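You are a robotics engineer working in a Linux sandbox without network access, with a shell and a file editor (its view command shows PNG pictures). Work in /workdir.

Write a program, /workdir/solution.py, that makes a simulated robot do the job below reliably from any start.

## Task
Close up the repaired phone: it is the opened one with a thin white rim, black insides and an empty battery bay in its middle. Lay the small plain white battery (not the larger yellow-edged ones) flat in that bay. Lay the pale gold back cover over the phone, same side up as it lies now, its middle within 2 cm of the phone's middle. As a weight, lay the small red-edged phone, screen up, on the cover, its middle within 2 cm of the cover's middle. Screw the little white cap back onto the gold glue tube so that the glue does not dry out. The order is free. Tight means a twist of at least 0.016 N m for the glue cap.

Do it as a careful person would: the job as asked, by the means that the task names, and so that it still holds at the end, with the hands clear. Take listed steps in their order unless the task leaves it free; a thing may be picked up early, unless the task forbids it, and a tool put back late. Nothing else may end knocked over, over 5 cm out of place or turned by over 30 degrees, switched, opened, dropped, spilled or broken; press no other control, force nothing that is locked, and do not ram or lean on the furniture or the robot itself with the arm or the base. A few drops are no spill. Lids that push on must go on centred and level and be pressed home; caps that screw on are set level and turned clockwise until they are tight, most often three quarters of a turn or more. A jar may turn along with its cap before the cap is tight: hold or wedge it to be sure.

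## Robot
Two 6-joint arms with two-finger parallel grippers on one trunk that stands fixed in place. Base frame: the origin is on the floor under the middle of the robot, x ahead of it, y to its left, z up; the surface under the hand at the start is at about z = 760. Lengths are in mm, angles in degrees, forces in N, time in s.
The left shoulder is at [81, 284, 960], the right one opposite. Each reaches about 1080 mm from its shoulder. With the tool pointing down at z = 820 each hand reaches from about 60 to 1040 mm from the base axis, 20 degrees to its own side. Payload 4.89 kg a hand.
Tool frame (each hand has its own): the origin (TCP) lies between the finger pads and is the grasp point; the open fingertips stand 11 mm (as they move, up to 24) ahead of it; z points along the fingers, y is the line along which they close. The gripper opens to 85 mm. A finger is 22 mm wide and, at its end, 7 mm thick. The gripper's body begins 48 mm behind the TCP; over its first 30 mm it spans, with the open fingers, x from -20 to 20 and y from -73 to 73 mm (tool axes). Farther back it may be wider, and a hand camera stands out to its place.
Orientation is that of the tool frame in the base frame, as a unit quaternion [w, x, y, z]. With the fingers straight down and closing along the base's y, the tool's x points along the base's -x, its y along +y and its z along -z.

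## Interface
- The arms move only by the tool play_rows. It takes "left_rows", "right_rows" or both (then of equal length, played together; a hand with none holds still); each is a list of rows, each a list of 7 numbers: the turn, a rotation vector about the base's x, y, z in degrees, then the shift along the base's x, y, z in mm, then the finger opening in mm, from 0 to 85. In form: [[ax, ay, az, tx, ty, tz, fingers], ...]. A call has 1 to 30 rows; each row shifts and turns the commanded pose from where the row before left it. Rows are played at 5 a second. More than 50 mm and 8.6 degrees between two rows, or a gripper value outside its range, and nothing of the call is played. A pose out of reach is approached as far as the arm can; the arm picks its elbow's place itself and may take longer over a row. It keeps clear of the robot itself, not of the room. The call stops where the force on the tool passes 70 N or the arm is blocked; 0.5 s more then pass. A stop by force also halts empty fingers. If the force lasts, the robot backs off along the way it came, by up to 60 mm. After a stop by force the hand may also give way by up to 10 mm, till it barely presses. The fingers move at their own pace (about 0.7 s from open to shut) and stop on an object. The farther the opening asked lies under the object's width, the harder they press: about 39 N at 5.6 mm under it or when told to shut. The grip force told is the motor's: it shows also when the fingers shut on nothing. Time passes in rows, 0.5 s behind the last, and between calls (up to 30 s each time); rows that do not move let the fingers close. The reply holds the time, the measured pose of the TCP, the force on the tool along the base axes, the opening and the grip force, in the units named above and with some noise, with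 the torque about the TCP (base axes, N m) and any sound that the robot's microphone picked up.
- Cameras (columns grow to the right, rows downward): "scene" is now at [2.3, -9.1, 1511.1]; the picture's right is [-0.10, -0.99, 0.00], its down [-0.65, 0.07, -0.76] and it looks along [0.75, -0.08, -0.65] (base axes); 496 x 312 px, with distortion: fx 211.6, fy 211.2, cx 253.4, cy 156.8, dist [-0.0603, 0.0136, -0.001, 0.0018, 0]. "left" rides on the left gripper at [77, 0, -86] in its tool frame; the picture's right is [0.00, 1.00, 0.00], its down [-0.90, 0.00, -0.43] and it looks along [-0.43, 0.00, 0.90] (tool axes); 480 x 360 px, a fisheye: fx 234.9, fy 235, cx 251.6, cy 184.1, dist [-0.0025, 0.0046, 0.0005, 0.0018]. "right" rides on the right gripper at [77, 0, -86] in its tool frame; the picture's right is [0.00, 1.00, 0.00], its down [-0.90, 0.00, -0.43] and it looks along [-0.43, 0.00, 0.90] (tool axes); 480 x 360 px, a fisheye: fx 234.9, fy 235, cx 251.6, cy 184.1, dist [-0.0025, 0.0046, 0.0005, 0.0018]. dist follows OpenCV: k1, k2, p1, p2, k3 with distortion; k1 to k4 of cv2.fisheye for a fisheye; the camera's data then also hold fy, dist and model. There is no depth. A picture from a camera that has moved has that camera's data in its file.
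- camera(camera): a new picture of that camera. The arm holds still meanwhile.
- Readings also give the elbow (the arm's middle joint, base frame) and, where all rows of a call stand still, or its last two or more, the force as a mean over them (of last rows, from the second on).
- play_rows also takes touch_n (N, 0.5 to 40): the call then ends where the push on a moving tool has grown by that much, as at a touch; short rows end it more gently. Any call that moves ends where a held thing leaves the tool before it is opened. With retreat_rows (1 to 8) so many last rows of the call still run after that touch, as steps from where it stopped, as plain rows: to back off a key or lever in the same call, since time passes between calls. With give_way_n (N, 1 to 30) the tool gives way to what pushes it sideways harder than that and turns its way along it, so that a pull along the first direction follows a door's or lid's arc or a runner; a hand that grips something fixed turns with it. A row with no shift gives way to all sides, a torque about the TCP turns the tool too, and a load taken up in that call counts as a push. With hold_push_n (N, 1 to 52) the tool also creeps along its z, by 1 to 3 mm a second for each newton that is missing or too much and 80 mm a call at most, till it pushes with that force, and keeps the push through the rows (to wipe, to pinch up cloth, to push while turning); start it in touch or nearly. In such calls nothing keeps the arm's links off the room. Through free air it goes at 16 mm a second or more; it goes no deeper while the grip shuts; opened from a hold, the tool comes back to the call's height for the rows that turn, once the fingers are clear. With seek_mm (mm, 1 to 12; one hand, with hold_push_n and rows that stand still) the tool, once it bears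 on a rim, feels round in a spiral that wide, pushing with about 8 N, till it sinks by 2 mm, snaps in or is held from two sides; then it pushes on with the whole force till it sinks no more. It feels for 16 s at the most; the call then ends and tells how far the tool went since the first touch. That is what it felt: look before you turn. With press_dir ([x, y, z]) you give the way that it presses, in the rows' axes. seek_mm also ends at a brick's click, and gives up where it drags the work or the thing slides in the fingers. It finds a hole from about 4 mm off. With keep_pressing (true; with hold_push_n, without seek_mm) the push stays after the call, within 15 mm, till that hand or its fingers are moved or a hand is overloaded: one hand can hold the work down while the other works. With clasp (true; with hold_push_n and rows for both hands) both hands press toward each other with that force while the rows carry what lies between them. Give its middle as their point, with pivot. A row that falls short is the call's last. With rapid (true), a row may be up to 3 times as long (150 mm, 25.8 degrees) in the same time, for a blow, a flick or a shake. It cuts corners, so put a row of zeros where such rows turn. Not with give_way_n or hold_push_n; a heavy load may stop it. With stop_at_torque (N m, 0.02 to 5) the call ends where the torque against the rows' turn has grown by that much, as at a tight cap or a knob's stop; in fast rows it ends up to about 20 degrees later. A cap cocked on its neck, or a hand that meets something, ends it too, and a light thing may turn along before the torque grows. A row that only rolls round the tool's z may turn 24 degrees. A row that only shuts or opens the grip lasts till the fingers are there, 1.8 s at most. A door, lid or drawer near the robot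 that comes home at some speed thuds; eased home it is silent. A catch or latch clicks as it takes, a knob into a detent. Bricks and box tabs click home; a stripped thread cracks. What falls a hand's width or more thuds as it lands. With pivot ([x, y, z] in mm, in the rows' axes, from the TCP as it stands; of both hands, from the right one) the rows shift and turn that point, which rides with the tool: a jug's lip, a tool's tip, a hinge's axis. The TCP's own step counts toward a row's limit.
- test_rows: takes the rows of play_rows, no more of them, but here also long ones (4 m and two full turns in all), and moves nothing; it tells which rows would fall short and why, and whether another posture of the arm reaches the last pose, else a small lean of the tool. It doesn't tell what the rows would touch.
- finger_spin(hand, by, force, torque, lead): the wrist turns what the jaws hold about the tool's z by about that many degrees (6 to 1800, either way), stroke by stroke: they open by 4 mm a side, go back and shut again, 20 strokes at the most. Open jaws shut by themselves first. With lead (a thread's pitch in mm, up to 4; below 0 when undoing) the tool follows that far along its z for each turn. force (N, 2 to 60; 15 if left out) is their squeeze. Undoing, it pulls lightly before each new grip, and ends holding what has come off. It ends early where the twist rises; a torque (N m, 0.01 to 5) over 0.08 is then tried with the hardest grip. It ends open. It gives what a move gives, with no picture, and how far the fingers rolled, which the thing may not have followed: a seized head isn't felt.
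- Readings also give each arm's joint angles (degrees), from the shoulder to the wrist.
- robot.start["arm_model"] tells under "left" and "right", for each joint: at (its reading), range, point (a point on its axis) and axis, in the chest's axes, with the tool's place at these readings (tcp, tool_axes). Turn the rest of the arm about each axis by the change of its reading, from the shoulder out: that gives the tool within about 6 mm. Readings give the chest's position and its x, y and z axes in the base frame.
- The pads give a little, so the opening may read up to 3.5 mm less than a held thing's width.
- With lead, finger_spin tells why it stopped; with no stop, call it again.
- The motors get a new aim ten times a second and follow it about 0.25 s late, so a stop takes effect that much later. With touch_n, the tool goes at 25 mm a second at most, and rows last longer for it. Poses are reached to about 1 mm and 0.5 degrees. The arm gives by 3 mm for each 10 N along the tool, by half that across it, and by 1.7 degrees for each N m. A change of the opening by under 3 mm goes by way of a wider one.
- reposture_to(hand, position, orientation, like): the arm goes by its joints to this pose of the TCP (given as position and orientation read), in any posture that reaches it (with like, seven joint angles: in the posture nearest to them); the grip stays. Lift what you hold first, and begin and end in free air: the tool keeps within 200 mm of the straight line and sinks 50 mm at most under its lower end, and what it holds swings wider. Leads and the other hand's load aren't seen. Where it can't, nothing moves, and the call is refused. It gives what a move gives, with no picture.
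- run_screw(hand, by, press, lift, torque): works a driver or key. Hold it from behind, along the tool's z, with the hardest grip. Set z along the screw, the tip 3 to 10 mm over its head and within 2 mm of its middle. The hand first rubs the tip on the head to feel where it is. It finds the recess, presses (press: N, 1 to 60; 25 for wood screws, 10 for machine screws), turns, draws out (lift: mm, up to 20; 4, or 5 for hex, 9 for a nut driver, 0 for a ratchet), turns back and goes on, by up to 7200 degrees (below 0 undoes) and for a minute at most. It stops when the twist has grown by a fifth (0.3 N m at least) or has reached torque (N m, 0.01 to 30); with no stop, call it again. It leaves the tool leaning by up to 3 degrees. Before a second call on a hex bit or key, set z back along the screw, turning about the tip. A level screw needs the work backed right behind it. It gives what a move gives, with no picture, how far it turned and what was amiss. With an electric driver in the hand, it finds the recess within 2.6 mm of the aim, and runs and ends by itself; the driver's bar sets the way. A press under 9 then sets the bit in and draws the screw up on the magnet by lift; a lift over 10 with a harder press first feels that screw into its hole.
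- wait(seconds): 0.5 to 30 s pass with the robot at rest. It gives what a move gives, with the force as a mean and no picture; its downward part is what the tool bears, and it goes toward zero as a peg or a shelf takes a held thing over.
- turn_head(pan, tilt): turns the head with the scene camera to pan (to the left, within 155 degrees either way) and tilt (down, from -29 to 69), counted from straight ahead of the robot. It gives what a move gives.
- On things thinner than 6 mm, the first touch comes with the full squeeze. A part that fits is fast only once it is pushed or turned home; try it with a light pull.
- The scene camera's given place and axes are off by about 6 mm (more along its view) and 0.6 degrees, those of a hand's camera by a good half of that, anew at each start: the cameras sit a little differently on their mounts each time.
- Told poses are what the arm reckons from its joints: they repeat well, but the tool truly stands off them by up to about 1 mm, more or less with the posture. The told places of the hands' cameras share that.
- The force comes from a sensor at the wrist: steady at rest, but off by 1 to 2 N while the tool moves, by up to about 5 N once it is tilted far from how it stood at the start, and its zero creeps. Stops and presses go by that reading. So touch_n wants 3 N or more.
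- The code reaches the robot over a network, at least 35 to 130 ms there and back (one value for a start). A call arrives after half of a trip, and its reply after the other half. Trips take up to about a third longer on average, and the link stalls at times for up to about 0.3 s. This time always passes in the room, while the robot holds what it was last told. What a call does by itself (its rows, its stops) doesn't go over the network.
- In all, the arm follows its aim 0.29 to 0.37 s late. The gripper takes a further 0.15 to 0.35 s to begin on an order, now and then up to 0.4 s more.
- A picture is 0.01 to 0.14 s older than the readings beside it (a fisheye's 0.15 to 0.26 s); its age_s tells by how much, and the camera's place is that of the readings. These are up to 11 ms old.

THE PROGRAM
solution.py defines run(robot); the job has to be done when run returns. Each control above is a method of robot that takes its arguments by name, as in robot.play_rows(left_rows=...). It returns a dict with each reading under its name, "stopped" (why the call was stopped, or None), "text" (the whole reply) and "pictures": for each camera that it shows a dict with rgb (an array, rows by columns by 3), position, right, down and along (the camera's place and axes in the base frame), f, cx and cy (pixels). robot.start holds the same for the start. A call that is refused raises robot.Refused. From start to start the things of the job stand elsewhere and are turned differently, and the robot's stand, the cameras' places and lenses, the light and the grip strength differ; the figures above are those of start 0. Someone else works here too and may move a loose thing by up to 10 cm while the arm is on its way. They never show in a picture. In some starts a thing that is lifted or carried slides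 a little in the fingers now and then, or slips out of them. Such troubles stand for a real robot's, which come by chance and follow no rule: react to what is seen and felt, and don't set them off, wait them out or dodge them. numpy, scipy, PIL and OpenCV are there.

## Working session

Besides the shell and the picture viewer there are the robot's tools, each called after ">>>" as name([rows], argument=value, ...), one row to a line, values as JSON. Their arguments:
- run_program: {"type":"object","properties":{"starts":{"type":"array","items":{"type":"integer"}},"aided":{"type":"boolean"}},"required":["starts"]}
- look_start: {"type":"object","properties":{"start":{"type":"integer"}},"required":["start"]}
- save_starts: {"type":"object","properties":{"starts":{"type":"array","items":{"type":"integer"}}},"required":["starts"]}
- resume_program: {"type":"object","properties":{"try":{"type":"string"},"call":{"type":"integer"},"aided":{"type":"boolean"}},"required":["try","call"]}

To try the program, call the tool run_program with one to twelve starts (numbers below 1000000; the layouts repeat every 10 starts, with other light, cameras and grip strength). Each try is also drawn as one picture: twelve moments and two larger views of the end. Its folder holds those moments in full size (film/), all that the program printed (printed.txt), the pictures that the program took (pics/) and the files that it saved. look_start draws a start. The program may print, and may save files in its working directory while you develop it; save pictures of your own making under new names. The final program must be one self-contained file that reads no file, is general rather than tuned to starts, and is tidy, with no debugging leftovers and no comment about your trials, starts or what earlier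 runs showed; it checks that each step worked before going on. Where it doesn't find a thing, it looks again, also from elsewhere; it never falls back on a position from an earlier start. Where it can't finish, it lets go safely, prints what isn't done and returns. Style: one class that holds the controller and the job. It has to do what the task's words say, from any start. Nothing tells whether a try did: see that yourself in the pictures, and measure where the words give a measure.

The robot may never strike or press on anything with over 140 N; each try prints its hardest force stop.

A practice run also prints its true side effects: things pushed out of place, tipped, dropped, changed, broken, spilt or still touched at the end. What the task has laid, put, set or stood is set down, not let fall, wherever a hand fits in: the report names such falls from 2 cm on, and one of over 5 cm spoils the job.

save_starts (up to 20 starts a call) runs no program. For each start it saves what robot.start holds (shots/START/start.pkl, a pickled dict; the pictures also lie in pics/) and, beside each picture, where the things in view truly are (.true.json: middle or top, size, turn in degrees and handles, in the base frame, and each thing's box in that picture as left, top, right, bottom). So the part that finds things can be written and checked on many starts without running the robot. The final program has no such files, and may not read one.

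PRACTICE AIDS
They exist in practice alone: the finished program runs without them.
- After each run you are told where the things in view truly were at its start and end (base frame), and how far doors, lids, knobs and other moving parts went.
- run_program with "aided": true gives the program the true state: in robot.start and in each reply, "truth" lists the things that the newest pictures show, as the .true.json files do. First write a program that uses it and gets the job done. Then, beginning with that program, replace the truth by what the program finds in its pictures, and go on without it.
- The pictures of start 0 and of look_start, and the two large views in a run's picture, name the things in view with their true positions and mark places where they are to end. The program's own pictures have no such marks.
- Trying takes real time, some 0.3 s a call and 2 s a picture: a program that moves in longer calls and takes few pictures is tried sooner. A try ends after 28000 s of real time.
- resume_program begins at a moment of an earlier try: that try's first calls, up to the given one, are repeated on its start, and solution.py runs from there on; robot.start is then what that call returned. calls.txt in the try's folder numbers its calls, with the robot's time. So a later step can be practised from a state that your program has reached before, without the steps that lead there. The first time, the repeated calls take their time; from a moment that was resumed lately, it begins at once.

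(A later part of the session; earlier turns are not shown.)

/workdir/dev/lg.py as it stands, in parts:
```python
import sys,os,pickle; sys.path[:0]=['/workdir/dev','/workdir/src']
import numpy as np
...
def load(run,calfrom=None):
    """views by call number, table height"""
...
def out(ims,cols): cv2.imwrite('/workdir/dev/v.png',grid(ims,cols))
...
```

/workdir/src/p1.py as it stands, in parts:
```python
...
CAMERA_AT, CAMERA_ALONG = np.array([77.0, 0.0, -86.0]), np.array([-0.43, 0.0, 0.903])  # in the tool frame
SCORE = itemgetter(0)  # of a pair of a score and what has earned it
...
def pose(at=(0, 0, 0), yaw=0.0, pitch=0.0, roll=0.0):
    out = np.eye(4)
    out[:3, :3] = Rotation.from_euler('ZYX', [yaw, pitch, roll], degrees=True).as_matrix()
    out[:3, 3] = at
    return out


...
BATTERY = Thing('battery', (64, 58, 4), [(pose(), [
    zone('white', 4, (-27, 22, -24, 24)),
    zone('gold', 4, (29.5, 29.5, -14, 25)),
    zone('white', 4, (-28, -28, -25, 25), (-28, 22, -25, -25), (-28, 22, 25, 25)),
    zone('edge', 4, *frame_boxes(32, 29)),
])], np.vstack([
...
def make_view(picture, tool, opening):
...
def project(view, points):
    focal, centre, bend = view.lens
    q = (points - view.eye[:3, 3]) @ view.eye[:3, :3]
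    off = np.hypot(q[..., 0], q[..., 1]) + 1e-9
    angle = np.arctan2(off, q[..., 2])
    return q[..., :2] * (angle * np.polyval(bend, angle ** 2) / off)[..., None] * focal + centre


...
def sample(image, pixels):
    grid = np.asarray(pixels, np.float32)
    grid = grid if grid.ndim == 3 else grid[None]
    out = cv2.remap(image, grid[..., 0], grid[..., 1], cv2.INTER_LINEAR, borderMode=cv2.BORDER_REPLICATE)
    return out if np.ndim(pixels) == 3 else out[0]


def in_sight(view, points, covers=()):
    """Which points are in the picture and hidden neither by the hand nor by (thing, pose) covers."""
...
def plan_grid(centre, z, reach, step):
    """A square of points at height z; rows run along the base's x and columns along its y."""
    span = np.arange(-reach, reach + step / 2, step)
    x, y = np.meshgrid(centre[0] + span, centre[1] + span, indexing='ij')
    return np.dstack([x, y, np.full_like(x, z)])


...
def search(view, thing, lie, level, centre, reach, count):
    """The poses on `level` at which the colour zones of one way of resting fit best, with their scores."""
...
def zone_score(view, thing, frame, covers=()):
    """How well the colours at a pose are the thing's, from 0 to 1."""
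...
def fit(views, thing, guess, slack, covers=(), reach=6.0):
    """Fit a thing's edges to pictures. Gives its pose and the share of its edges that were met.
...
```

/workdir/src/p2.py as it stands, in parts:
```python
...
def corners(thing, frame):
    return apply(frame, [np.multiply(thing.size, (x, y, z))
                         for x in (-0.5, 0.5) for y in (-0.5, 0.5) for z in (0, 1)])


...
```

>>> run_program(starts=[109,110,111,112,113,114,115,116,117,118,119,120])

```text
start 109: the program ran to its end; ended at 939 s after 446 calls; force stops 0; side effects: none; picture: runs/034_start109/film.png
truly, at the start (base frame, mm): spare battery middle [776.0, 436.0, 762.0], turned -22.0 degrees; battery bay top [905.0, 226.0, 776.0], turned -90.0 degrees; back cover middle [538.0, 233.0, 763.0], turned -90.0 degrees; opened phone middle [924.0, 227.0, 776.0], turned -90.0 degrees; phone middle [635.0, -39.0, 765.0], turned -90.0 degrees; glue tube middle [769.0, -3.0, 769.0], turned -45.0 degrees; glue cap middle [770.0, -130.0, 771.0], turned -90.0 degrees; screw dish middle [765.0, -475.0, 767.0], turned -90.0 degrees; wallet flap middle [989.0, -205.0, 773.0], turned to 0.0 degrees (shut 178.0, open 0.0); bit wallet middle [995.0, -102.0, 778.0], turned -93.0 degrees
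truly, at the end (base frame, mm): battery bay top [905.0, 226.0, 776.0], turned -90.0 degrees; back cover middle [924.0, 228.0, 783.0], turned -90.0 degrees; opened phone middle [924.0, 227.0, 776.0], turned -90.0 degrees; phone middle [924.0, 229.0, 786.0], turned -90.0 degrees; glue tube middle [766.0, -4.0, 769.0], turned -45.0 degrees; screw dish middle [765.0, -475.0, 767.0], turned -90.0 degrees; swivel cap middle [874.0, 378.0, 775.0], turned to 0.0 degrees (shut 0.0, open 360.0); temperature dial middle [863.0, -578.0, 790.0], turned to 0.0 degrees (shut 0.0, open 120.0)
truly, parts that move: wallet flap turns from 178 (shut) to 0 (open) degrees: 0 at the start, 0 to 0 on the way, 0 at the end; tweezer leg turns from 0 (shut) to 3 (open) degrees: -0 at the start, -0 to -0 on the way, -0 at the end; temperature dial turns from 0 (shut) to 120 (open) degrees: 0 at the start, 0 to 0 on the way, 0 at the end; swivel cap turns from 0 (shut) to 360 (open) degrees: 0 at the start, 0 to 0 on the way, 0 at the end; power key slides from 0 (shut) to 1 (open) mm: -0 at the start, -0 to -0 on the way, -0 at the end; warming plate switch turns from -12 (shut) to 12 (open) degrees: -12 at the start, -12 to -12 on the way, -12 at the end
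The battery slipped out of the fingers.
The battery slipped out of the fingers.
The back cover slipped out of the fingers.
The red phone slipped out of the fingers.
While letting go, something slid in the fingers.
The glue cap slipped out of the fingers.
The glue cap slipped out of the fingers.
The glue cap slipped out of the fingers.
All done.

start 110: the program ran to its end; ended at 711 s after 314 calls; force stops 0; side effects: none; picture: runs/034_start110/film.png
truly, at the start (base frame, mm): spare battery middle [585.0, 361.0, 762.0], turned 72.0 degrees; battery bay top [855.0, 226.0, 776.0], turned -90.0 degrees; back cover middle [721.0, 244.0, 763.0], turned -90.0 degrees; opened phone middle [874.0, 227.0, 776.0], turned -90.0 degrees; phone middle [545.0, -22.0, 765.0], turned -90.0 degrees; glue tube middle [719.0, -3.0, 769.0], turned -45.0 degrees; glue cap middle [720.0, -130.0, 771.0], turned -90.0 degrees; screwdriver middle [849.0, 325.0, 775.0], turned -155.0 degrees; speaker module middle [811.0, 227.0, 778.0], turned -90.0 degrees; wallet flap middle [939.0, -205.0, 773.0], turned to 0.0 degrees (shut 178.0, open 0.0); bit wallet middle [945.0, -102.0, 778.0], turned -93.0 degrees; opening strip middle [880.0, 69.0, 772.0], turned -85.0 degrees; screw dish middle [715.0, -475.0, 767.0], turned -90.0 degrees; board cover middle [918.0, 227.0, 778.0], turned -90.0 degrees; backless phone middle [978.0, 401.0, 783.0], turned -87.0 degrees; long phone frame middle [977.0, 399.0, 775.0], turned -85.0 degrees
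truly, at the end (base frame, mm): battery bay top [855.0, 226.0, 776.0], turned -90.0 degrees; back cover middle [874.0, 227.0, 783.0], turned -90.0 degrees; opened phone middle [874.0, 227.0, 776.0], turned -90.0 degrees; phone middle [874.0, 228.0, 786.0], turned -90.0 degrees; glue tube middle [716.0, -5.0, 769.0], turned -45.0 degrees; screw dish middle [715.0, -475.0, 767.0], turned -90.0 degrees; swivel cap middle [824.0, 379.0, 775.0], turned to 0.0 degrees (shut 0.0, open 360.0); screwdriver middle [849.0, 325.0, 775.0], turned -155.0 degrees
truly, parts that move: wallet flap turns from 178 (shut) to 0 (open) degrees: 0 at the start, 0 to 0 on the way, 0 at the end; temperature dial turns from 0 (shut) to 120 (open) degrees: 0 at the start, 0 to 0 on the way, 0 at the end; tweezer leg turns from 0 (shut) to 3 (open) degrees: -0 at the start, -0 to -0 on the way, -0 at the end; swivel cap turns from 0 (shut) to 360 (open) degrees: 0 at the start, 0 to 0 on the way, 0 at the end; warming plate switch turns from -12 (shut) to 12 (open) degrees: -12 at the start, -12 to -12 on the way, -12 at the end; power key slides from 0 (shut) to 1 (open) mm: -0 at the start, -0 to -0 on the way, -0 at the end
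The red phone slipped out of the fingers.
The glue cap slipped out of the fingers.
All done.

start 111: the program ran to its end; ended at 673 s after 286 calls; force stops 0; side effects: none; picture: runs/034_start111/film.png
truly, at the start (base frame, mm): spare battery middle [600.0, 332.0, 762.0], turned 108.0 degrees; battery bay top [855.0, 126.0, 776.0], turned -90.0 degrees; back cover middle [493.0, 68.0, 763.0], turned -90.0 degrees; opened phone middle [874.0, 127.0, 776.0], turned -90.0 degrees; phone middle [586.0, -61.0, 765.0], turned -90.0 degrees; glue tube middle [719.0, -103.0, 769.0], turned -45.0 degrees; glue cap middle [720.0, -230.0, 771.0], turned -90.0 degrees; screwdriver middle [849.0, 225.0, 775.0], turned -155.0 degrees; speaker module middle [811.0, 127.0, 778.0], turned -90.0 degrees; backless phone middle [978.0, 301.0, 783.0], turned -87.0 degrees; long phone frame middle [977.0, 299.0, 775.0], turned -85.0 degrees; board cover middle [918.0, 127.0, 778.0], turned -90.0 degrees; nylon spudger middle [979.0, 256.0, 774.0], turned -87.0 degrees; pry stick middle [989.0, 232.0, 773.0], turned -94.0 degrees; steel spudger middle [993.0, 245.0, 773.0], turned -90.0 degrees; pry lever middle [993.0, 218.0, 774.0], turned -97.0 degrees
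truly, at the end (base frame, mm): battery bay top [855.0, 126.0, 776.0], turned -90.0 degrees; back cover middle [874.0, 126.0, 783.0], turned -90.0 degrees; opened phone middle [874.0, 127.0, 776.0], turned -90.0 degrees; phone middle [874.0, 127.0, 786.0], turned -90.0 degrees; glue tube middle [718.0, -105.0, 769.0], turned -46.0 degrees; screw dish middle [715.0, -575.0, 767.0], turned -90.0 degrees; swivel cap middle [824.0, 279.0, 775.0], turned to 0.0 degrees (shut 0.0, open 360.0); screwdriver middle [849.0, 225.0, 775.0], turned -155.0 degrees
truly, parts that move: tweezer leg turns from 0 (shut) to 3 (open) degrees: -0 at the start, -0 to -0 on the way, -0 at the end; swivel cap turns from 0 (shut) to 360 (open) degrees: 0 at the start, 0 to 0 on the way, 0 at the end; wallet flap turns from 178 (shut) to 0 (open) degrees: 0 at the start, 0 to 0 on the way, 0 at the end; clamp jaw turns from 0 (shut) to 20 (open) degrees: -0.2 at the start, -0.2 to -0.2 on the way, -0.2 at the end; power key slides from 0 (shut) to 1 (open) mm: -0 at the start, -0 to -0 on the way, -0 at the end
The battery slipped out of the fingers.
The glue cap slipped out of the fingers.
All done.

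start 112: the program ran to its end; ended at 511 s after 219 calls; force stops 0; side effects: none; picture: runs/034_start112/film.png
truly, at the start (base frame, mm): spare battery middle [516.0, 179.0, 762.0], turned 9.0 degrees; battery bay top [905.0, 126.0, 776.0], turned -90.0 degrees; back cover middle [654.0, 228.0, 763.0], turned -90.0 degrees; opened phone middle [924.0, 127.0, 776.0], turned -90.0 degrees; phone middle [515.0, -4.0, 765.0], turned -90.0 degrees; glue tube middle [769.0, -103.0, 769.0], turned -45.0 degrees; glue cap middle [770.0, -230.0, 771.0], turned -90.0 degrees; speaker module middle [861.0, 127.0, 778.0], turned -90.0 degrees; screwdriver middle [899.0, 225.0, 775.0], turned -155.0 degrees; screw dish middle [765.0, -575.0, 767.0], turned -90.0 degrees; wallet flap middle [989.0, -305.0, 773.0], turned to 0.0 degrees (shut 178.0, open 0.0); bit wallet middle [995.0, -202.0, 778.0], turned -93.0 degrees; opening strip middle [929.0, -31.0, 772.0], turned -85.0 degrees
truly, at the end (base frame, mm): battery bay top [905.0, 126.0, 776.0], turned -90.0 degrees; back cover middle [924.0, 127.0, 783.0], turned -90.0 degrees; opened phone middle [924.0, 127.0, 776.0], turned -90.0 degrees; phone middle [924.0, 127.0, 786.0], turned -89.0 degrees; glue tube middle [770.0, -102.0, 769.0], turned -45.0 degrees; screw dish middle [765.0, -575.0, 767.0], turned -90.0 degrees; swivel cap middle [874.0, 279.0, 775.0], turned to 0.0 degrees (shut 0.0, open 360.0)
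truly, parts that move: wallet flap turns from 178 (shut) to 0 (open) degrees: 0 at the start, 0 to 0 on the way, 0 at the end; tweezer leg turns from 0 (shut) to 3 (open) degrees: -0 at the start, -0 to -0 on the way, -0 at the end; swivel cap turns from 0 (shut) to 360 (open) degrees: 0 at the start, 0 to 0 on the way, 0 at the end; power key slides from 0 (shut) to 1 (open) mm: -0 at the start, -0 to -0 on the way, -0 at the end
The battery slipped out of the fingers.
All done.

start 113: the program ran to its end; ended at 554 s after 239 calls; force stops 0; side effects: none; picture: runs/034_start113/film.png
truly, at the start (base frame, mm): spare battery middle [429.0, 331.0, 762.0], turned -144.0 degrees; battery bay top [805.0, 126.0, 776.0], turned -90.0 degrees; back cover middle [483.0, 57.0, 763.0], turned -90.0 degrees; opened phone middle [824.0, 127.0, 776.0], turned -90.0 degrees; phone middle [553.0, -157.0, 765.0], turned -90.0 degrees; glue tube middle [669.0, -103.0, 769.0], turned -45.0 degrees; glue cap middle [670.0, -230.0, 771.0], turned -90.0 degrees; screwdriver middle [799.0, 225.0, 775.0], turned -155.0 degrees; speaker module middle [761.0, 127.0, 778.0], turned -90.0 degrees; backless phone middle [928.0, 301.0, 783.0], turned -87.0 degrees; long phone frame middle [927.0, 299.0, 775.0], turned -85.0 degrees; nylon spudger middle [929.0, 256.0, 774.0], turned -87.0 degrees; board cover middle [868.0, 127.0, 778.0], turned -90.0 degrees; pry stick middle [939.0, 232.0, 773.0], turned -94.0 degrees; steel spudger middle [943.0, 245.0, 773.0], turned -90.0 degrees; pry lever middle [943.0, 218.0, 774.0], turned -97.0 degrees
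truly, at the end (base frame, mm): battery bay top [805.0, 126.0, 776.0], turned -90.0 degrees; back cover middle [824.0, 127.0, 783.0], turned -90.0 degrees; opened phone middle [824.0, 127.0, 776.0], turned -90.0 degrees; phone middle [824.0, 126.0, 786.0], turned -90.0 degrees; glue tube middle [668.0, -103.0, 769.0], turned -46.0 degrees; screw dish middle [665.0, -575.0, 767.0], turned -90.0 degrees; swivel cap middle [774.0, 279.0, 775.0], turned to 0.0 degrees (shut 0.0, open 360.0); screwdriver middle [799.0, 225.0, 775.0], turned -155.0 degrees; temperature dial middle [763.0, -678.0, 790.0], turned to 0.0 degrees (shut 0.0, open 120.0); glue cap middle [697.0, -75.0, 769.0], turned 134.0 degrees
truly, parts that move: tweezer leg turns from 0 (shut) to 3 (open) degrees: -0 at the start, -0 to -0 on the way, -0 at the end; swivel cap turns from 0 (shut) to 360 (open) degrees: 0 at the start, 0 to 0 on the way, 0 at the end; temperature dial turns from 0 (shut) to 120 (open) degrees: 0 at the start, 0 to 0 on the way, 0 at the end; wallet flap turns from 178 (shut) to 0 (open) degrees: 0 at the start, 0 to 0 on the way, 0 at the end; clamp jaw turns from 0 (shut) to 20 (open) degrees: -0.2 at the start, -0.2 to -0.2 on the way, -0.2 at the end; power key slides from 0 (shut) to 1 (open) mm: -0 at the start, -0 to -0 on the way, -0 at the end
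The back cover slipped out of the fingers.
The glue cap slipped out of the fingers.
All done.

start 114: the program ran to its end; ended at 473 s after 203 calls; force stops 0; side effects: none; picture: runs/034_start114/film.png
truly, at the start (base frame, mm): spare battery middle [614.0, 154.0, 762.0], turned 70.0 degrees; battery bay top [805.0, 126.0, 776.0], turned -90.0 degrees; back cover middle [427.0, 101.0, 763.0], turned -90.0 degrees; opened phone middle [824.0, 127.0, 776.0], turned -90.0 degrees; phone middle [615.0, 62.0, 765.0], turned -90.0 degrees; glue tube middle [669.0, -103.0, 769.0], turned -45.0 degrees; screwdriver middle [799.0, 225.0, 775.0], turned -155.0 degrees; speaker module middle [761.0, 127.0, 778.0], turned -90.0 degrees; glue cap middle [670.0, -230.0, 771.0], turned -90.0 degrees; board cover middle [868.0, 127.0, 778.0], turned -90.0 degrees; backless phone middle [928.0, 301.0, 783.0], turned -87.0 degrees; long phone frame middle [927.0, 299.0, 775.0], turned -85.0 degrees; nylon spudger middle [929.0, 256.0, 774.0], turned -87.0 degrees; tweezer leg middle [839.0, 17.0, 776.0], turned to -0.0 degrees (shut 0.0, open 3.0); pry lever middle [943.0, 218.0, 774.0], turned -97.0 degrees; pry stick middle [939.0, 232.0, 773.0], turned -94.0 degrees
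truly, at the end (base frame, mm): battery bay top [805.0, 126.0, 776.0], turned -90.0 degrees; back cover middle [824.0, 127.0, 783.0], turned -90.0 degrees; opened phone middle [824.0, 127.0, 776.0], turned -90.0 degrees; phone middle [823.0, 127.0, 786.0], turned -90.0 degrees; glue tube middle [669.0, -103.0, 769.0], turned -44.0 degrees; screw dish middle [665.0, -575.0, 767.0], turned -90.0 degrees; swivel cap middle [774.0, 279.0, 775.0], turned to 0.0 degrees (shut 0.0, open 360.0); screwdriver middle [799.0, 225.0, 775.0], turned -155.0 degrees; temperature dial middle [763.0, -678.0, 790.0], turned to 0.0 degrees (shut 0.0, open 120.0); glue cap middle [697.0, -73.0, 769.0], turned 136.0 degrees
truly, parts that move: tweezer leg turns from 0 (shut) to 3 (open) degrees: -0 at the start, -0 to -0 on the way, -0 at the end; swivel cap turns from 0 (shut) to 360 (open) degrees: 0 at the start, 0 to 0 on the way, 0 at the end; temperature dial turns from 0 (shut) to 120 (open) degrees: 0 at the start, 0 to 0 on the way, 0 at the end; wallet flap turns from 178 (shut) to 0 (open) degrees: 0 at the start, 0 to 0 on the way, 0 at the end; power key slides from 0 (shut) to 1 (open) mm: -0 at the start, -0 to -0 on the way, -0 at the end
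All done.

start 115: the program ran to its end; ended at 840 s after 373 calls; force stops 0; side effects: none; picture: runs/034_start115/film.png
truly, at the start (base frame, mm): spare battery middle [469.0, 317.0, 762.0], turned -44.0 degrees; battery bay top [855.0, 226.0, 776.0], turned -90.0 degrees; back cover middle [639.0, 106.0, 763.0], turned -90.0 degrees; opened phone middle [874.0, 227.0, 776.0], turned -90.0 degrees; phone middle [512.0, -36.0, 765.0], turned -90.0 degrees; glue tube middle [719.0, -3.0, 769.0], turned -45.0 degrees; screwdriver middle [849.0, 325.0, 775.0], turned -155.0 degrees; glue cap middle [720.0, -130.0, 771.0], turned -90.0 degrees; speaker module middle [811.0, 227.0, 778.0], turned -90.0 degrees; backless phone middle [978.0, 401.0, 783.0], turned -87.0 degrees; long phone frame middle [977.0, 399.0, 775.0], turned -85.0 degrees; board cover middle [918.0, 227.0, 778.0], turned -90.0 degrees; nylon spudger middle [979.0, 356.0, 774.0], turned -87.0 degrees; pry stick middle [989.0, 332.0, 773.0], turned -94.0 degrees; steel spudger middle [993.0, 345.0, 773.0], turned -90.0 degrees; pry lever middle [993.0, 318.0, 774.0], turned -97.0 degrees
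truly, at the end (base frame, mm): battery bay top [855.0, 226.0, 776.0], turned -90.0 degrees; back cover middle [874.0, 227.0, 783.0], turned -90.0 degrees; opened phone middle [874.0, 227.0, 776.0], turned -90.0 degrees; phone middle [873.0, 227.0, 786.0], turned -90.0 degrees; glue tube middle [720.0, -3.0, 769.0], turned -46.0 degrees; screw dish middle [715.0, -475.0, 767.0], turned -90.0 degrees; swivel cap middle [824.0, 379.0, 775.0], turned to 0.0 degrees (shut 0.0, open 360.0); screwdriver middle [849.0, 325.0, 775.0], turned -155.0 degrees; temperature dial middle [813.0, -578.0, 790.0], turned to 0.0 degrees (shut 0.0, open 120.0)
truly, parts that move: temperature dial turns from 0 (shut) to 120 (open) degrees: 0 at the start, 0 to 0 on the way, 0 at the end; tweezer leg turns from 0 (shut) to 3 (open) degrees: -0 at the start, -0 to -0 on the way, -0 at the end; swivel cap turns from 0 (shut) to 360 (open) degrees: 0 at the start, 0 to 0 on the way, 0 at the end; warming plate switch turns from -12 (shut) to 12 (open) degrees: -12 at the start, -12 to -12 on the way, -12 at the end; wallet flap turns from 178 (shut) to 0 (open) degrees: 0 at the start, 0 to 0 on the way, 0 at the end; power key slides from 0 (shut) to 1 (open) mm: -0 at the start, -0 to -0 on the way, -0 at the end
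The red phone slipped out of the fingers.
The glue cap slipped out of the fingers.
The glue cap slipped out of the fingers.
While letting go, something slid in the fingers.
The glue cap slipped out of the fingers.
All done.

start 116: the program ran to its end; ended at 766 s after 338 calls; force stops 0; side effects: none; picture: runs/034_start116/film.png
truly, at the start (base frame, mm): spare battery middle [516.0, 356.0, 762.0], turned 9.0 degrees; battery bay top [855.0, 126.0, 776.0], turned -90.0 degrees; back cover middle [657.0, -4.0, 763.0], turned -90.0 degrees; opened phone middle [874.0, 127.0, 776.0], turned -90.0 degrees; phone middle [558.0, 75.0, 765.0], turned -90.0 degrees; glue tube middle [719.0, -103.0, 769.0], turned -45.0 degrees; screwdriver middle [849.0, 225.0, 775.0], turned -155.0 degrees; speaker module middle [811.0, 127.0, 778.0], turned -90.0 degrees; glue cap middle [720.0, -230.0, 771.0], turned -90.0 degrees; board cover middle [918.0, 127.0, 778.0], turned -90.0 degrees; backless phone middle [978.0, 301.0, 783.0], turned -87.0 degrees; long phone frame middle [977.0, 299.0, 775.0], turned -85.0 degrees; nylon spudger middle [979.0, 256.0, 774.0], turned -87.0 degrees; pry stick middle [989.0, 232.0, 773.0], turned -94.0 degrees; pry lever middle [993.0, 218.0, 774.0], turned -97.0 degrees; steel spudger middle [993.0, 245.0, 773.0], turned -90.0 degrees
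truly, at the end (base frame, mm): battery bay top [855.0, 126.0, 776.0], turned -90.0 degrees; back cover middle [876.0, 125.0, 783.0], turned -90.0 degrees; opened phone middle [874.0, 127.0, 776.0], turned -90.0 degrees; phone middle [876.0, 126.0, 786.0], turned -90.0 degrees; glue tube middle [716.0, -105.0, 769.0], turned -45.0 degrees; screw dish middle [715.0, -575.0, 767.0], turned -90.0 degrees; swivel cap middle [824.0, 279.0, 775.0], turned to 0.1 degrees (shut 0.0, open 360.0); screwdriver middle [849.0, 225.0, 775.0], turned -155.0 degrees
truly, parts that move: tweezer leg turns from 0 (shut) to 3 (open) degrees: -0 at the start, -0 to -0 on the way, -0 at the end; swivel cap turns from 0 (shut) to 360 (open) degrees: 0 at the start, 0 to 0.1 on the way, 0.1 at the end; wallet flap turns from 178 (shut) to 0 (open) degrees: 0 at the start, 0 to 0 on the way, 0 at the end; power key slides from 0 (shut) to 1 (open) mm: -0 at the start, -0 to -0 on the way, -0 at the end
The battery slipped out of the fingers.
The back cover slipped out of the fingers.
The back cover slipped out of the fingers.
The glue cap slipped out of the fingers.
The glue cap slipped out of the fingers.
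All done.

start 117: the program ran to its end; ended at 454 s after 191 calls; force stops 0; side effects: none; picture: runs/034_start117/film.png
truly, at the start (base frame, mm): spare battery middle [589.0, 187.0, 762.0], turned -32.0 degrees; battery bay top [855.0, 176.0, 776.0], turned -90.0 degrees; back cover middle [563.0, 45.0, 763.0], turned -90.0 degrees; opened phone middle [874.0, 177.0, 776.0], turned -90.0 degrees; phone middle [602.0, -47.0, 765.0], turned -90.0 degrees; glue tube middle [719.0, -53.0, 769.0], turned -45.0 degrees; screwdriver middle [849.0, 275.0, 775.0], turned -155.0 degrees; speaker module middle [811.0, 177.0, 778.0], turned -90.0 degrees; glue cap middle [720.0, -180.0, 771.0], turned -90.0 degrees; backless phone middle [978.0, 351.0, 783.0], turned -87.0 degrees; long phone frame middle [977.0, 349.0, 775.0], turned -85.0 degrees; board cover middle [918.0, 177.0, 778.0], turned -90.0 degrees; nylon spudger middle [979.0, 306.0, 774.0], turned -87.0 degrees; pry stick middle [989.0, 282.0, 773.0], turned -94.0 degrees; steel spudger middle [993.0, 295.0, 773.0], turned -90.0 degrees; pry lever middle [993.0, 268.0, 774.0], turned -97.0 degrees
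truly, at the end (base frame, mm): battery bay top [855.0, 176.0, 776.0], turned -90.0 degrees; back cover middle [874.0, 175.0, 783.0], turned -90.0 degrees; opened phone middle [874.0, 177.0, 776.0], turned -90.0 degrees; phone middle [874.0, 176.0, 786.0], turned -90.0 degrees; glue tube middle [720.0, -51.0, 769.0], turned -45.0 degrees; screw dish middle [715.0, -525.0, 767.0], turned -90.0 degrees; swivel cap middle [824.0, 329.0, 775.0], turned to 0.0 degrees (shut 0.0, open 360.0); screwdriver middle [849.0, 275.0, 775.0], turned -155.0 degrees; temperature dial middle [813.0, -628.0, 790.0], turned to 0.0 degrees (shut 0.0, open 120.0)
truly, parts that move: tweezer leg turns from 0 (shut) to 3 (open) degrees: -0 at the start, -0 to -0 on the way, -0 at the end; swivel cap turns from 0 (shut) to 360 (open) degrees: 0 at the start, 0 to 0 on the way, 0 at the end; temperature dial turns from 0 (shut) to 120 (open) degrees: 0 at the start, 0 to 0 on the way, 0 at the end; wallet flap turns from 178 (shut) to 0 (open) degrees: 0 at the start, 0 to 0 on the way, 0 at the end; power key slides from 0 (shut) to 1 (open) mm: -0 at the start, -0 to -0 on the way, -0 at the end
All done.

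start 118: the program ran to its end; ended at 469 s after 195 calls; force stops 0; side effects: none; picture: runs/034_start118/film.png
truly, at the start (base frame, mm): spare battery middle [514.0, 352.0, 762.0], turned 34.0 degrees; battery bay top [805.0, 126.0, 776.0], turned -90.0 degrees; back cover middle [529.0, -122.0, 763.0], turned -90.0 degrees; opened phone middle [824.0, 127.0, 776.0], turned -90.0 degrees; phone middle [424.0, 80.0, 765.0], turned -90.0 degrees; glue tube middle [669.0, -103.0, 769.0], turned -45.0 degrees; glue cap middle [670.0, -230.0, 771.0], turned -90.0 degrees; screwdriver middle [799.0, 225.0, 775.0], turned -155.0 degrees; speaker module middle [761.0, 127.0, 778.0], turned -90.0 degrees; backless phone middle [928.0, 301.0, 783.0], turned -87.0 degrees; long phone frame middle [927.0, 299.0, 775.0], turned -85.0 degrees; wallet flap middle [889.0, -305.0, 773.0], turned to 0.0 degrees (shut 178.0, open 0.0); board cover middle [868.0, 127.0, 778.0], turned -90.0 degrees; bit wallet middle [895.0, -202.0, 778.0], turned -93.0 degrees; nylon spudger middle [929.0, 256.0, 774.0], turned -87.0 degrees; opening strip middle [829.0, -31.0, 772.0], turned -85.0 degrees
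truly, at the end (base frame, mm): battery bay top [805.0, 126.0, 776.0], turned -90.0 degrees; back cover middle [824.0, 126.0, 783.0], turned -90.0 degrees; opened phone middle [824.0, 127.0, 776.0], turned -90.0 degrees; phone middle [824.0, 127.0, 786.0], turned -90.0 degrees; glue tube middle [669.0, -102.0, 769.0], turned -45.0 degrees; screw dish middle [665.0, -575.0, 767.0], turned -90.0 degrees; swivel cap middle [774.0, 279.0, 775.0], turned to 0.0 degrees (shut 0.0, open 360.0); screwdriver middle [799.0, 225.0, 775.0], turned -155.0 degrees; temperature dial middle [763.0, -678.0, 790.0], turned to 0.0 degrees (shut 0.0, open 120.0); speaker module middle [761.0, 127.0, 778.0], turned -90.0 degrees; glue cap middle [698.0, -73.0, 769.0], turned 135.0 degrees
truly, parts that move: wallet flap turns from 178 (shut) to 0 (open) degrees: 0 at the start, 0 to 0 on the way, 0 at the end; tweezer leg turns from 0 (shut) to 3 (open) degrees: -0 at the start, -0 to -0 on the way, -0 at the end; swivel cap turns from 0 (shut) to 360 (open) degrees: 0 at the start, 0 to 0 on the way, 0 at the end; temperature dial turns from 0 (shut) to 120 (open) degrees: 0 at the start, 0 to 0 on the way, 0 at the end; power key slides from 0 (shut) to 1 (open) mm: -0 at the start, -0 to -0 on the way, -0 at the end; clamp jaw turns from 0 (shut) to 20 (open) degrees: -0.2 at the start, -0.2 to -0.2 on the way, -0.2 at the end
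All done.

start 119: the program ran to its end; ended at 801 s after 338 calls; force stops 0; side effects: none; picture: runs/034_start119/film.png
truly, at the start (base frame, mm): spare battery middle [776.0, 436.0, 762.0], turned -22.0 degrees; battery bay top [905.0, 226.0, 776.0], turned -90.0 degrees; back cover middle [538.0, 233.0, 763.0], turned -90.0 degrees; opened phone middle [924.0, 227.0, 776.0], turned -90.0 degrees; phone middle [635.0, -39.0, 765.0], turned -90.0 degrees; glue tube middle [769.0, -3.0, 769.0], turned -45.0 degrees; glue cap middle [770.0, -130.0, 771.0], turned -90.0 degrees; speaker module middle [861.0, 227.0, 778.0], turned -90.0 degrees; screwdriver middle [899.0, 325.0, 775.0], turned -155.0 degrees
truly, at the end (base frame, mm): battery bay top [905.0, 226.0, 776.0], turned -90.0 degrees; back cover middle [924.0, 226.0, 783.0], turned -90.0 degrees; opened phone middle [924.0, 227.0, 776.0], turned -90.0 degrees; phone middle [924.0, 227.0, 786.0], turned -90.0 degrees; glue tube middle [766.0, -3.0, 769.0], turned -46.0 degrees; screw dish middle [765.0, -475.0, 767.0], turned -90.0 degrees; swivel cap middle [874.0, 379.0, 775.0], turned to 0.0 degrees (shut 0.0, open 360.0)
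truly, parts that move: temperature dial turns from 0 (shut) to 120 (open) degrees: 0 at the start, 0 to 0 on the way, 0 at the end; tweezer leg turns from 0 (shut) to 3 (open) degrees: -0 at the start, -0 to -0 on the way, -0 at the end; swivel cap turns from 0 (shut) to 360 (open) degrees: 0 at the start, 0 to 0 on the way, 0 at the end; wallet flap turns from 178 (shut) to 0 (open) degrees: 0 at the start, 0 to 0 on the way, 0 at the end; power key slides from 0 (shut) to 1 (open) mm: -0 at the start, -0 to -0 on the way, -0 at the end
The glue cap slipped out of the fingers.
The glue cap slipped out of the fingers.
The glue cap slipped out of the fingers.
All done.

start 120: the program ran to its end; ended at 458 s after 189 calls; force stops 0; side effects: none; picture: runs/034_start120/film.png
truly, at the start (base frame, mm): spare battery middle [585.0, 361.0, 762.0], turned 72.0 degrees; battery bay top [855.0, 226.0, 776.0], turned -90.0 degrees; back cover middle [721.0, 244.0, 763.0], turned -90.0 degrees; opened phone middle [874.0, 227.0, 776.0], turned -90.0 degrees; phone middle [545.0, -22.0, 765.0], turned -90.0 degrees; glue tube middle [719.0, -3.0, 769.0], turned -45.0 degrees; glue cap middle [720.0, -130.0, 771.0], turned -90.0 degrees; screwdriver middle [849.0, 325.0, 775.0], turned -155.0 degrees; speaker module middle [811.0, 227.0, 778.0], turned -90.0 degrees; board cover middle [918.0, 227.0, 778.0], turned -90.0 degrees; screw dish middle [715.0, -475.0, 767.0], turned -90.0 degrees; backless phone middle [978.0, 401.0, 783.0], turned -87.0 degrees; long phone frame middle [977.0, 399.0, 775.0], turned -85.0 degrees; nylon spudger middle [979.0, 356.0, 774.0], turned -87.0 degrees; tweezer leg middle [889.0, 117.0, 776.0], turned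 to -0.0 degrees (shut 0.0, open 3.0); pry lever middle [993.0, 318.0, 774.0], turned -97.0 degrees
truly, at the end (base frame, mm): battery bay top [855.0, 226.0, 776.0], turned -90.0 degrees; back cover middle [874.0, 226.0, 783.0], turned -90.0 degrees; opened phone middle [874.0, 227.0, 776.0], turned -90.0 degrees; phone middle [873.0, 226.0, 786.0], turned -90.0 degrees; glue tube middle [719.0, -3.0, 769.0], turned -45.0 degrees; screw dish middle [715.0, -475.0, 767.0], turned -90.0 degrees; swivel cap middle [824.0, 379.0, 775.0], turned to 0.0 degrees (shut 0.0, open 360.0); screwdriver middle [849.0, 325.0, 775.0], turned -155.0 degrees; temperature dial middle [813.0, -578.0, 790.0], turned to 0.0 degrees (shut 0.0, open 120.0)
truly, parts that move: tweezer leg turns from 0 (shut) to 3 (open) degrees: -0 at the start, -0 to -0 on the way, -0 at the end; temperature dial turns from 0 (shut) to 120 (open) degrees: 0 at the start, 0 to 0 on the way, 0 at the end; warming plate switch turns from -12 (shut) to 12 (open) degrees: -12 at the start, -12 to -12 on the way, -12 at the end; swivel cap turns from 0 (shut) to 360 (open) degrees: 0 at the start, 0 to 0 on the way, 0 at the end; wallet flap turns from 178 (shut) to 0 (open) degrees: 0 at the start, 0 to 0 on the way, 0 at the end
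All done.
```

```bash
cd /workdir; ls runs/034_start114 runs/034_start114/pics | head -30; ls runs/034_start114/pics | wc -l; f=$(ls runs/034_start114/pics/*.json | tail -1); echo $f; cat $f | head -c 900; echo; grep -c finger_spin runs/034_start*/calls.txt; head -5 runs/034_start114/calls.txt; cat dev/show.py | head -30
```

```text
runs/034_start114:
calls.txt
film
film.png
pics
printed.txt
solution.py

runs/034_start114/pics:
000_left.json
000_left.png
000_right.json
000_right.png
000_scene.json
000_scene.png
004_left.json
004_left.png
006_left.json
006_left.png
009_left.json
009_left.png
011_left.json
011_left.png
014_left.json
014_left.png
016_left.json
016_left.png
019_left.json
019_left.png
021_left.json
116
runs/034_start114/pics/237_left.json
{"position": [848.0, 186.5, 937.5], "right": [0.6401, -0.7684, -0.0029], "down": [-0.6919, -0.578, 0.4327], "along": [-0.3341, -0.2749, -0.9015], "f": 234.9, "cx": 251.6, "cy": 184.1, "fy": 235.0, "dist": [-0.0025, 0.0046, 0.0005, 0.0018], "model": "fisheye", "age_s": 0.203}
runs/034_start109/calls.txt:3
runs/034_start110/calls.txt:3
runs/034_start111/calls.txt:3
runs/034_start112/calls.txt:3
runs/034_start113/calls.txt:3
runs/034_start114/calls.txt:3
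runs/034_start115/calls.txt:3
runs/034_start116/calls.txt:3
runs/034_start117/calls.txt:3
runs/034_start118/calls.txt:3
runs/034_start119/calls.txt:3
runs/034_start120/calls.txt:3
1 2.5 s play_rows
2 5.8 s play_rows
3 5.8 s camera
4 9.4 s play_rows
5 9.4 s camera
import sys,pickle,cv2,numpy as np
def grid(ims,cols):
    h=max(i.shape[0] for i in ims); w=max(i.shape[1] for i in ims)
    ims=[cv2.copyMakeBorder(i,0,h-i.shape[0],0,w-i.shape[1],0) for i in ims]
    while len(ims)%cols: ims.append(np.zeros_like(ims[0]))
    return np.vstack([np.hstack(ims[i:i+cols]) for i in range(0,len(ims),cols)])
if __name__=='__main__':
    log=pickle.load(open(sys.argv[1]+'/log.pkl','rb'))
    idx=eval(sys.argv[2]); sc=float(sys.argv[3]); cols=int(sys.argv[4])
    crop=eval(sys.argv[5]) if len(sys.argv)>5 else None
    ims=[]
    for i in idx:
        im=log[i]['pic']['rgb']
        if crop: im=im[crop[1]:crop[3],crop[0]:crop[2]]
        im=cv2.resize(im,None,fx=sc,fy=sc,interpolation=cv2.INTER_CUBIC)[...,::-1].copy()
        cv2.putText(im,f"{i} {log[i]['tag']}",(4,14),0,0.5,(255,255,0),1)
        ims.append(im)
    cv2.imwrite('dev/v.png',grid(ims,cols))
```

```bash
cd /workdir; cat > dev/check.py <<'E'
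import sys,glob,json; sys.path.insert(0,'/workdir/dev')
from lg import *
SH={0:(0,100),1:(0,0),2:(50,0),3:(-50,0),4:(-50,0),5:(0,100),6:(0,0),7:(0,50),8:(-50,0),9:(50,100)}
def views(run):
    for f in sorted(glob.glob(run+'/pics/*_left.json')+glob.glob(run+'/pics/*_right.json'),reverse=True):
        d=json.load(open(f)); d['rgb']=cv2.imread(f[:-4]+'png')[...,::-1]
        v=make_view(d,np.eye(4),85.)
        e=v.eye; T=np.eye(4); T[:3,:3]=np.array([[0,1,0],[-.903,0,-.43],[-.43,0,.903]]).T; T[:3,3]=CAMERA_AT
        yield f.split('/')[-1][:3],v._replace(tool=e@np.linalg.inv(T))
def ortho(v,c,z,r,label):
    g=plan_grid(c,z,r,r/100)[::-1,::-1]
    im=sample(v.rgb,project(v,g)).clip(0,255).astype(np.uint8)[...,::-1].copy()
    cv2.putText(im,label,(3,13),0,.45,(255,0,0),1); return im
ims=[]
for run in sorted(glob.glob('runs/'+sys.argv[1]+'_start*')):
    s=int(run.split('start')[1]); dx,dy=SH[s%10]
    bay=np.array([855+dx,126+dy,776.]); tube=np.array([719+dx,-103+dy,769.])
    a=b=None
    for n,v in views(run):
        if b is None and np.linalg.norm(v.eye[:3,3]-tube)<230 and in_sight(v,np.array([tube,tube+(35,35,0),tube-(35,35,0)])).all(): b=ortho(v,tube+(8,8,0),772,58,f'{s} #{n}')
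        if a is None and np.linalg.norm(v.eye[:3,3]-bay)<230 and in_sight(v,corners(BATTERY,pose(bay))).all():
            best=(0,None)
            for sc,g in search(v,BATTERY,BATTERY.lies[0],776,bay,24,2):
                fr,met=fit([v],BATTERY,g,(8,8,8,3,3,8)); best=max(best,(met*zone_score(v,BATTERY,fr),fr),key=SCORE)
            if best[0]>0.5: a=ortho(v,bay+(10,0,0),779,58,f'{s} #{n}')
        if a is not None and b is not None: break
    ims+=[i if i is not None else np.zeros((201,201,3),np.uint8) for i in (a,b)]
out(ims,8)
E
time python3 dev/check.py 034
```

```text
real	0m22.893s
user	0m14.623s
sys	0m0.615s
```

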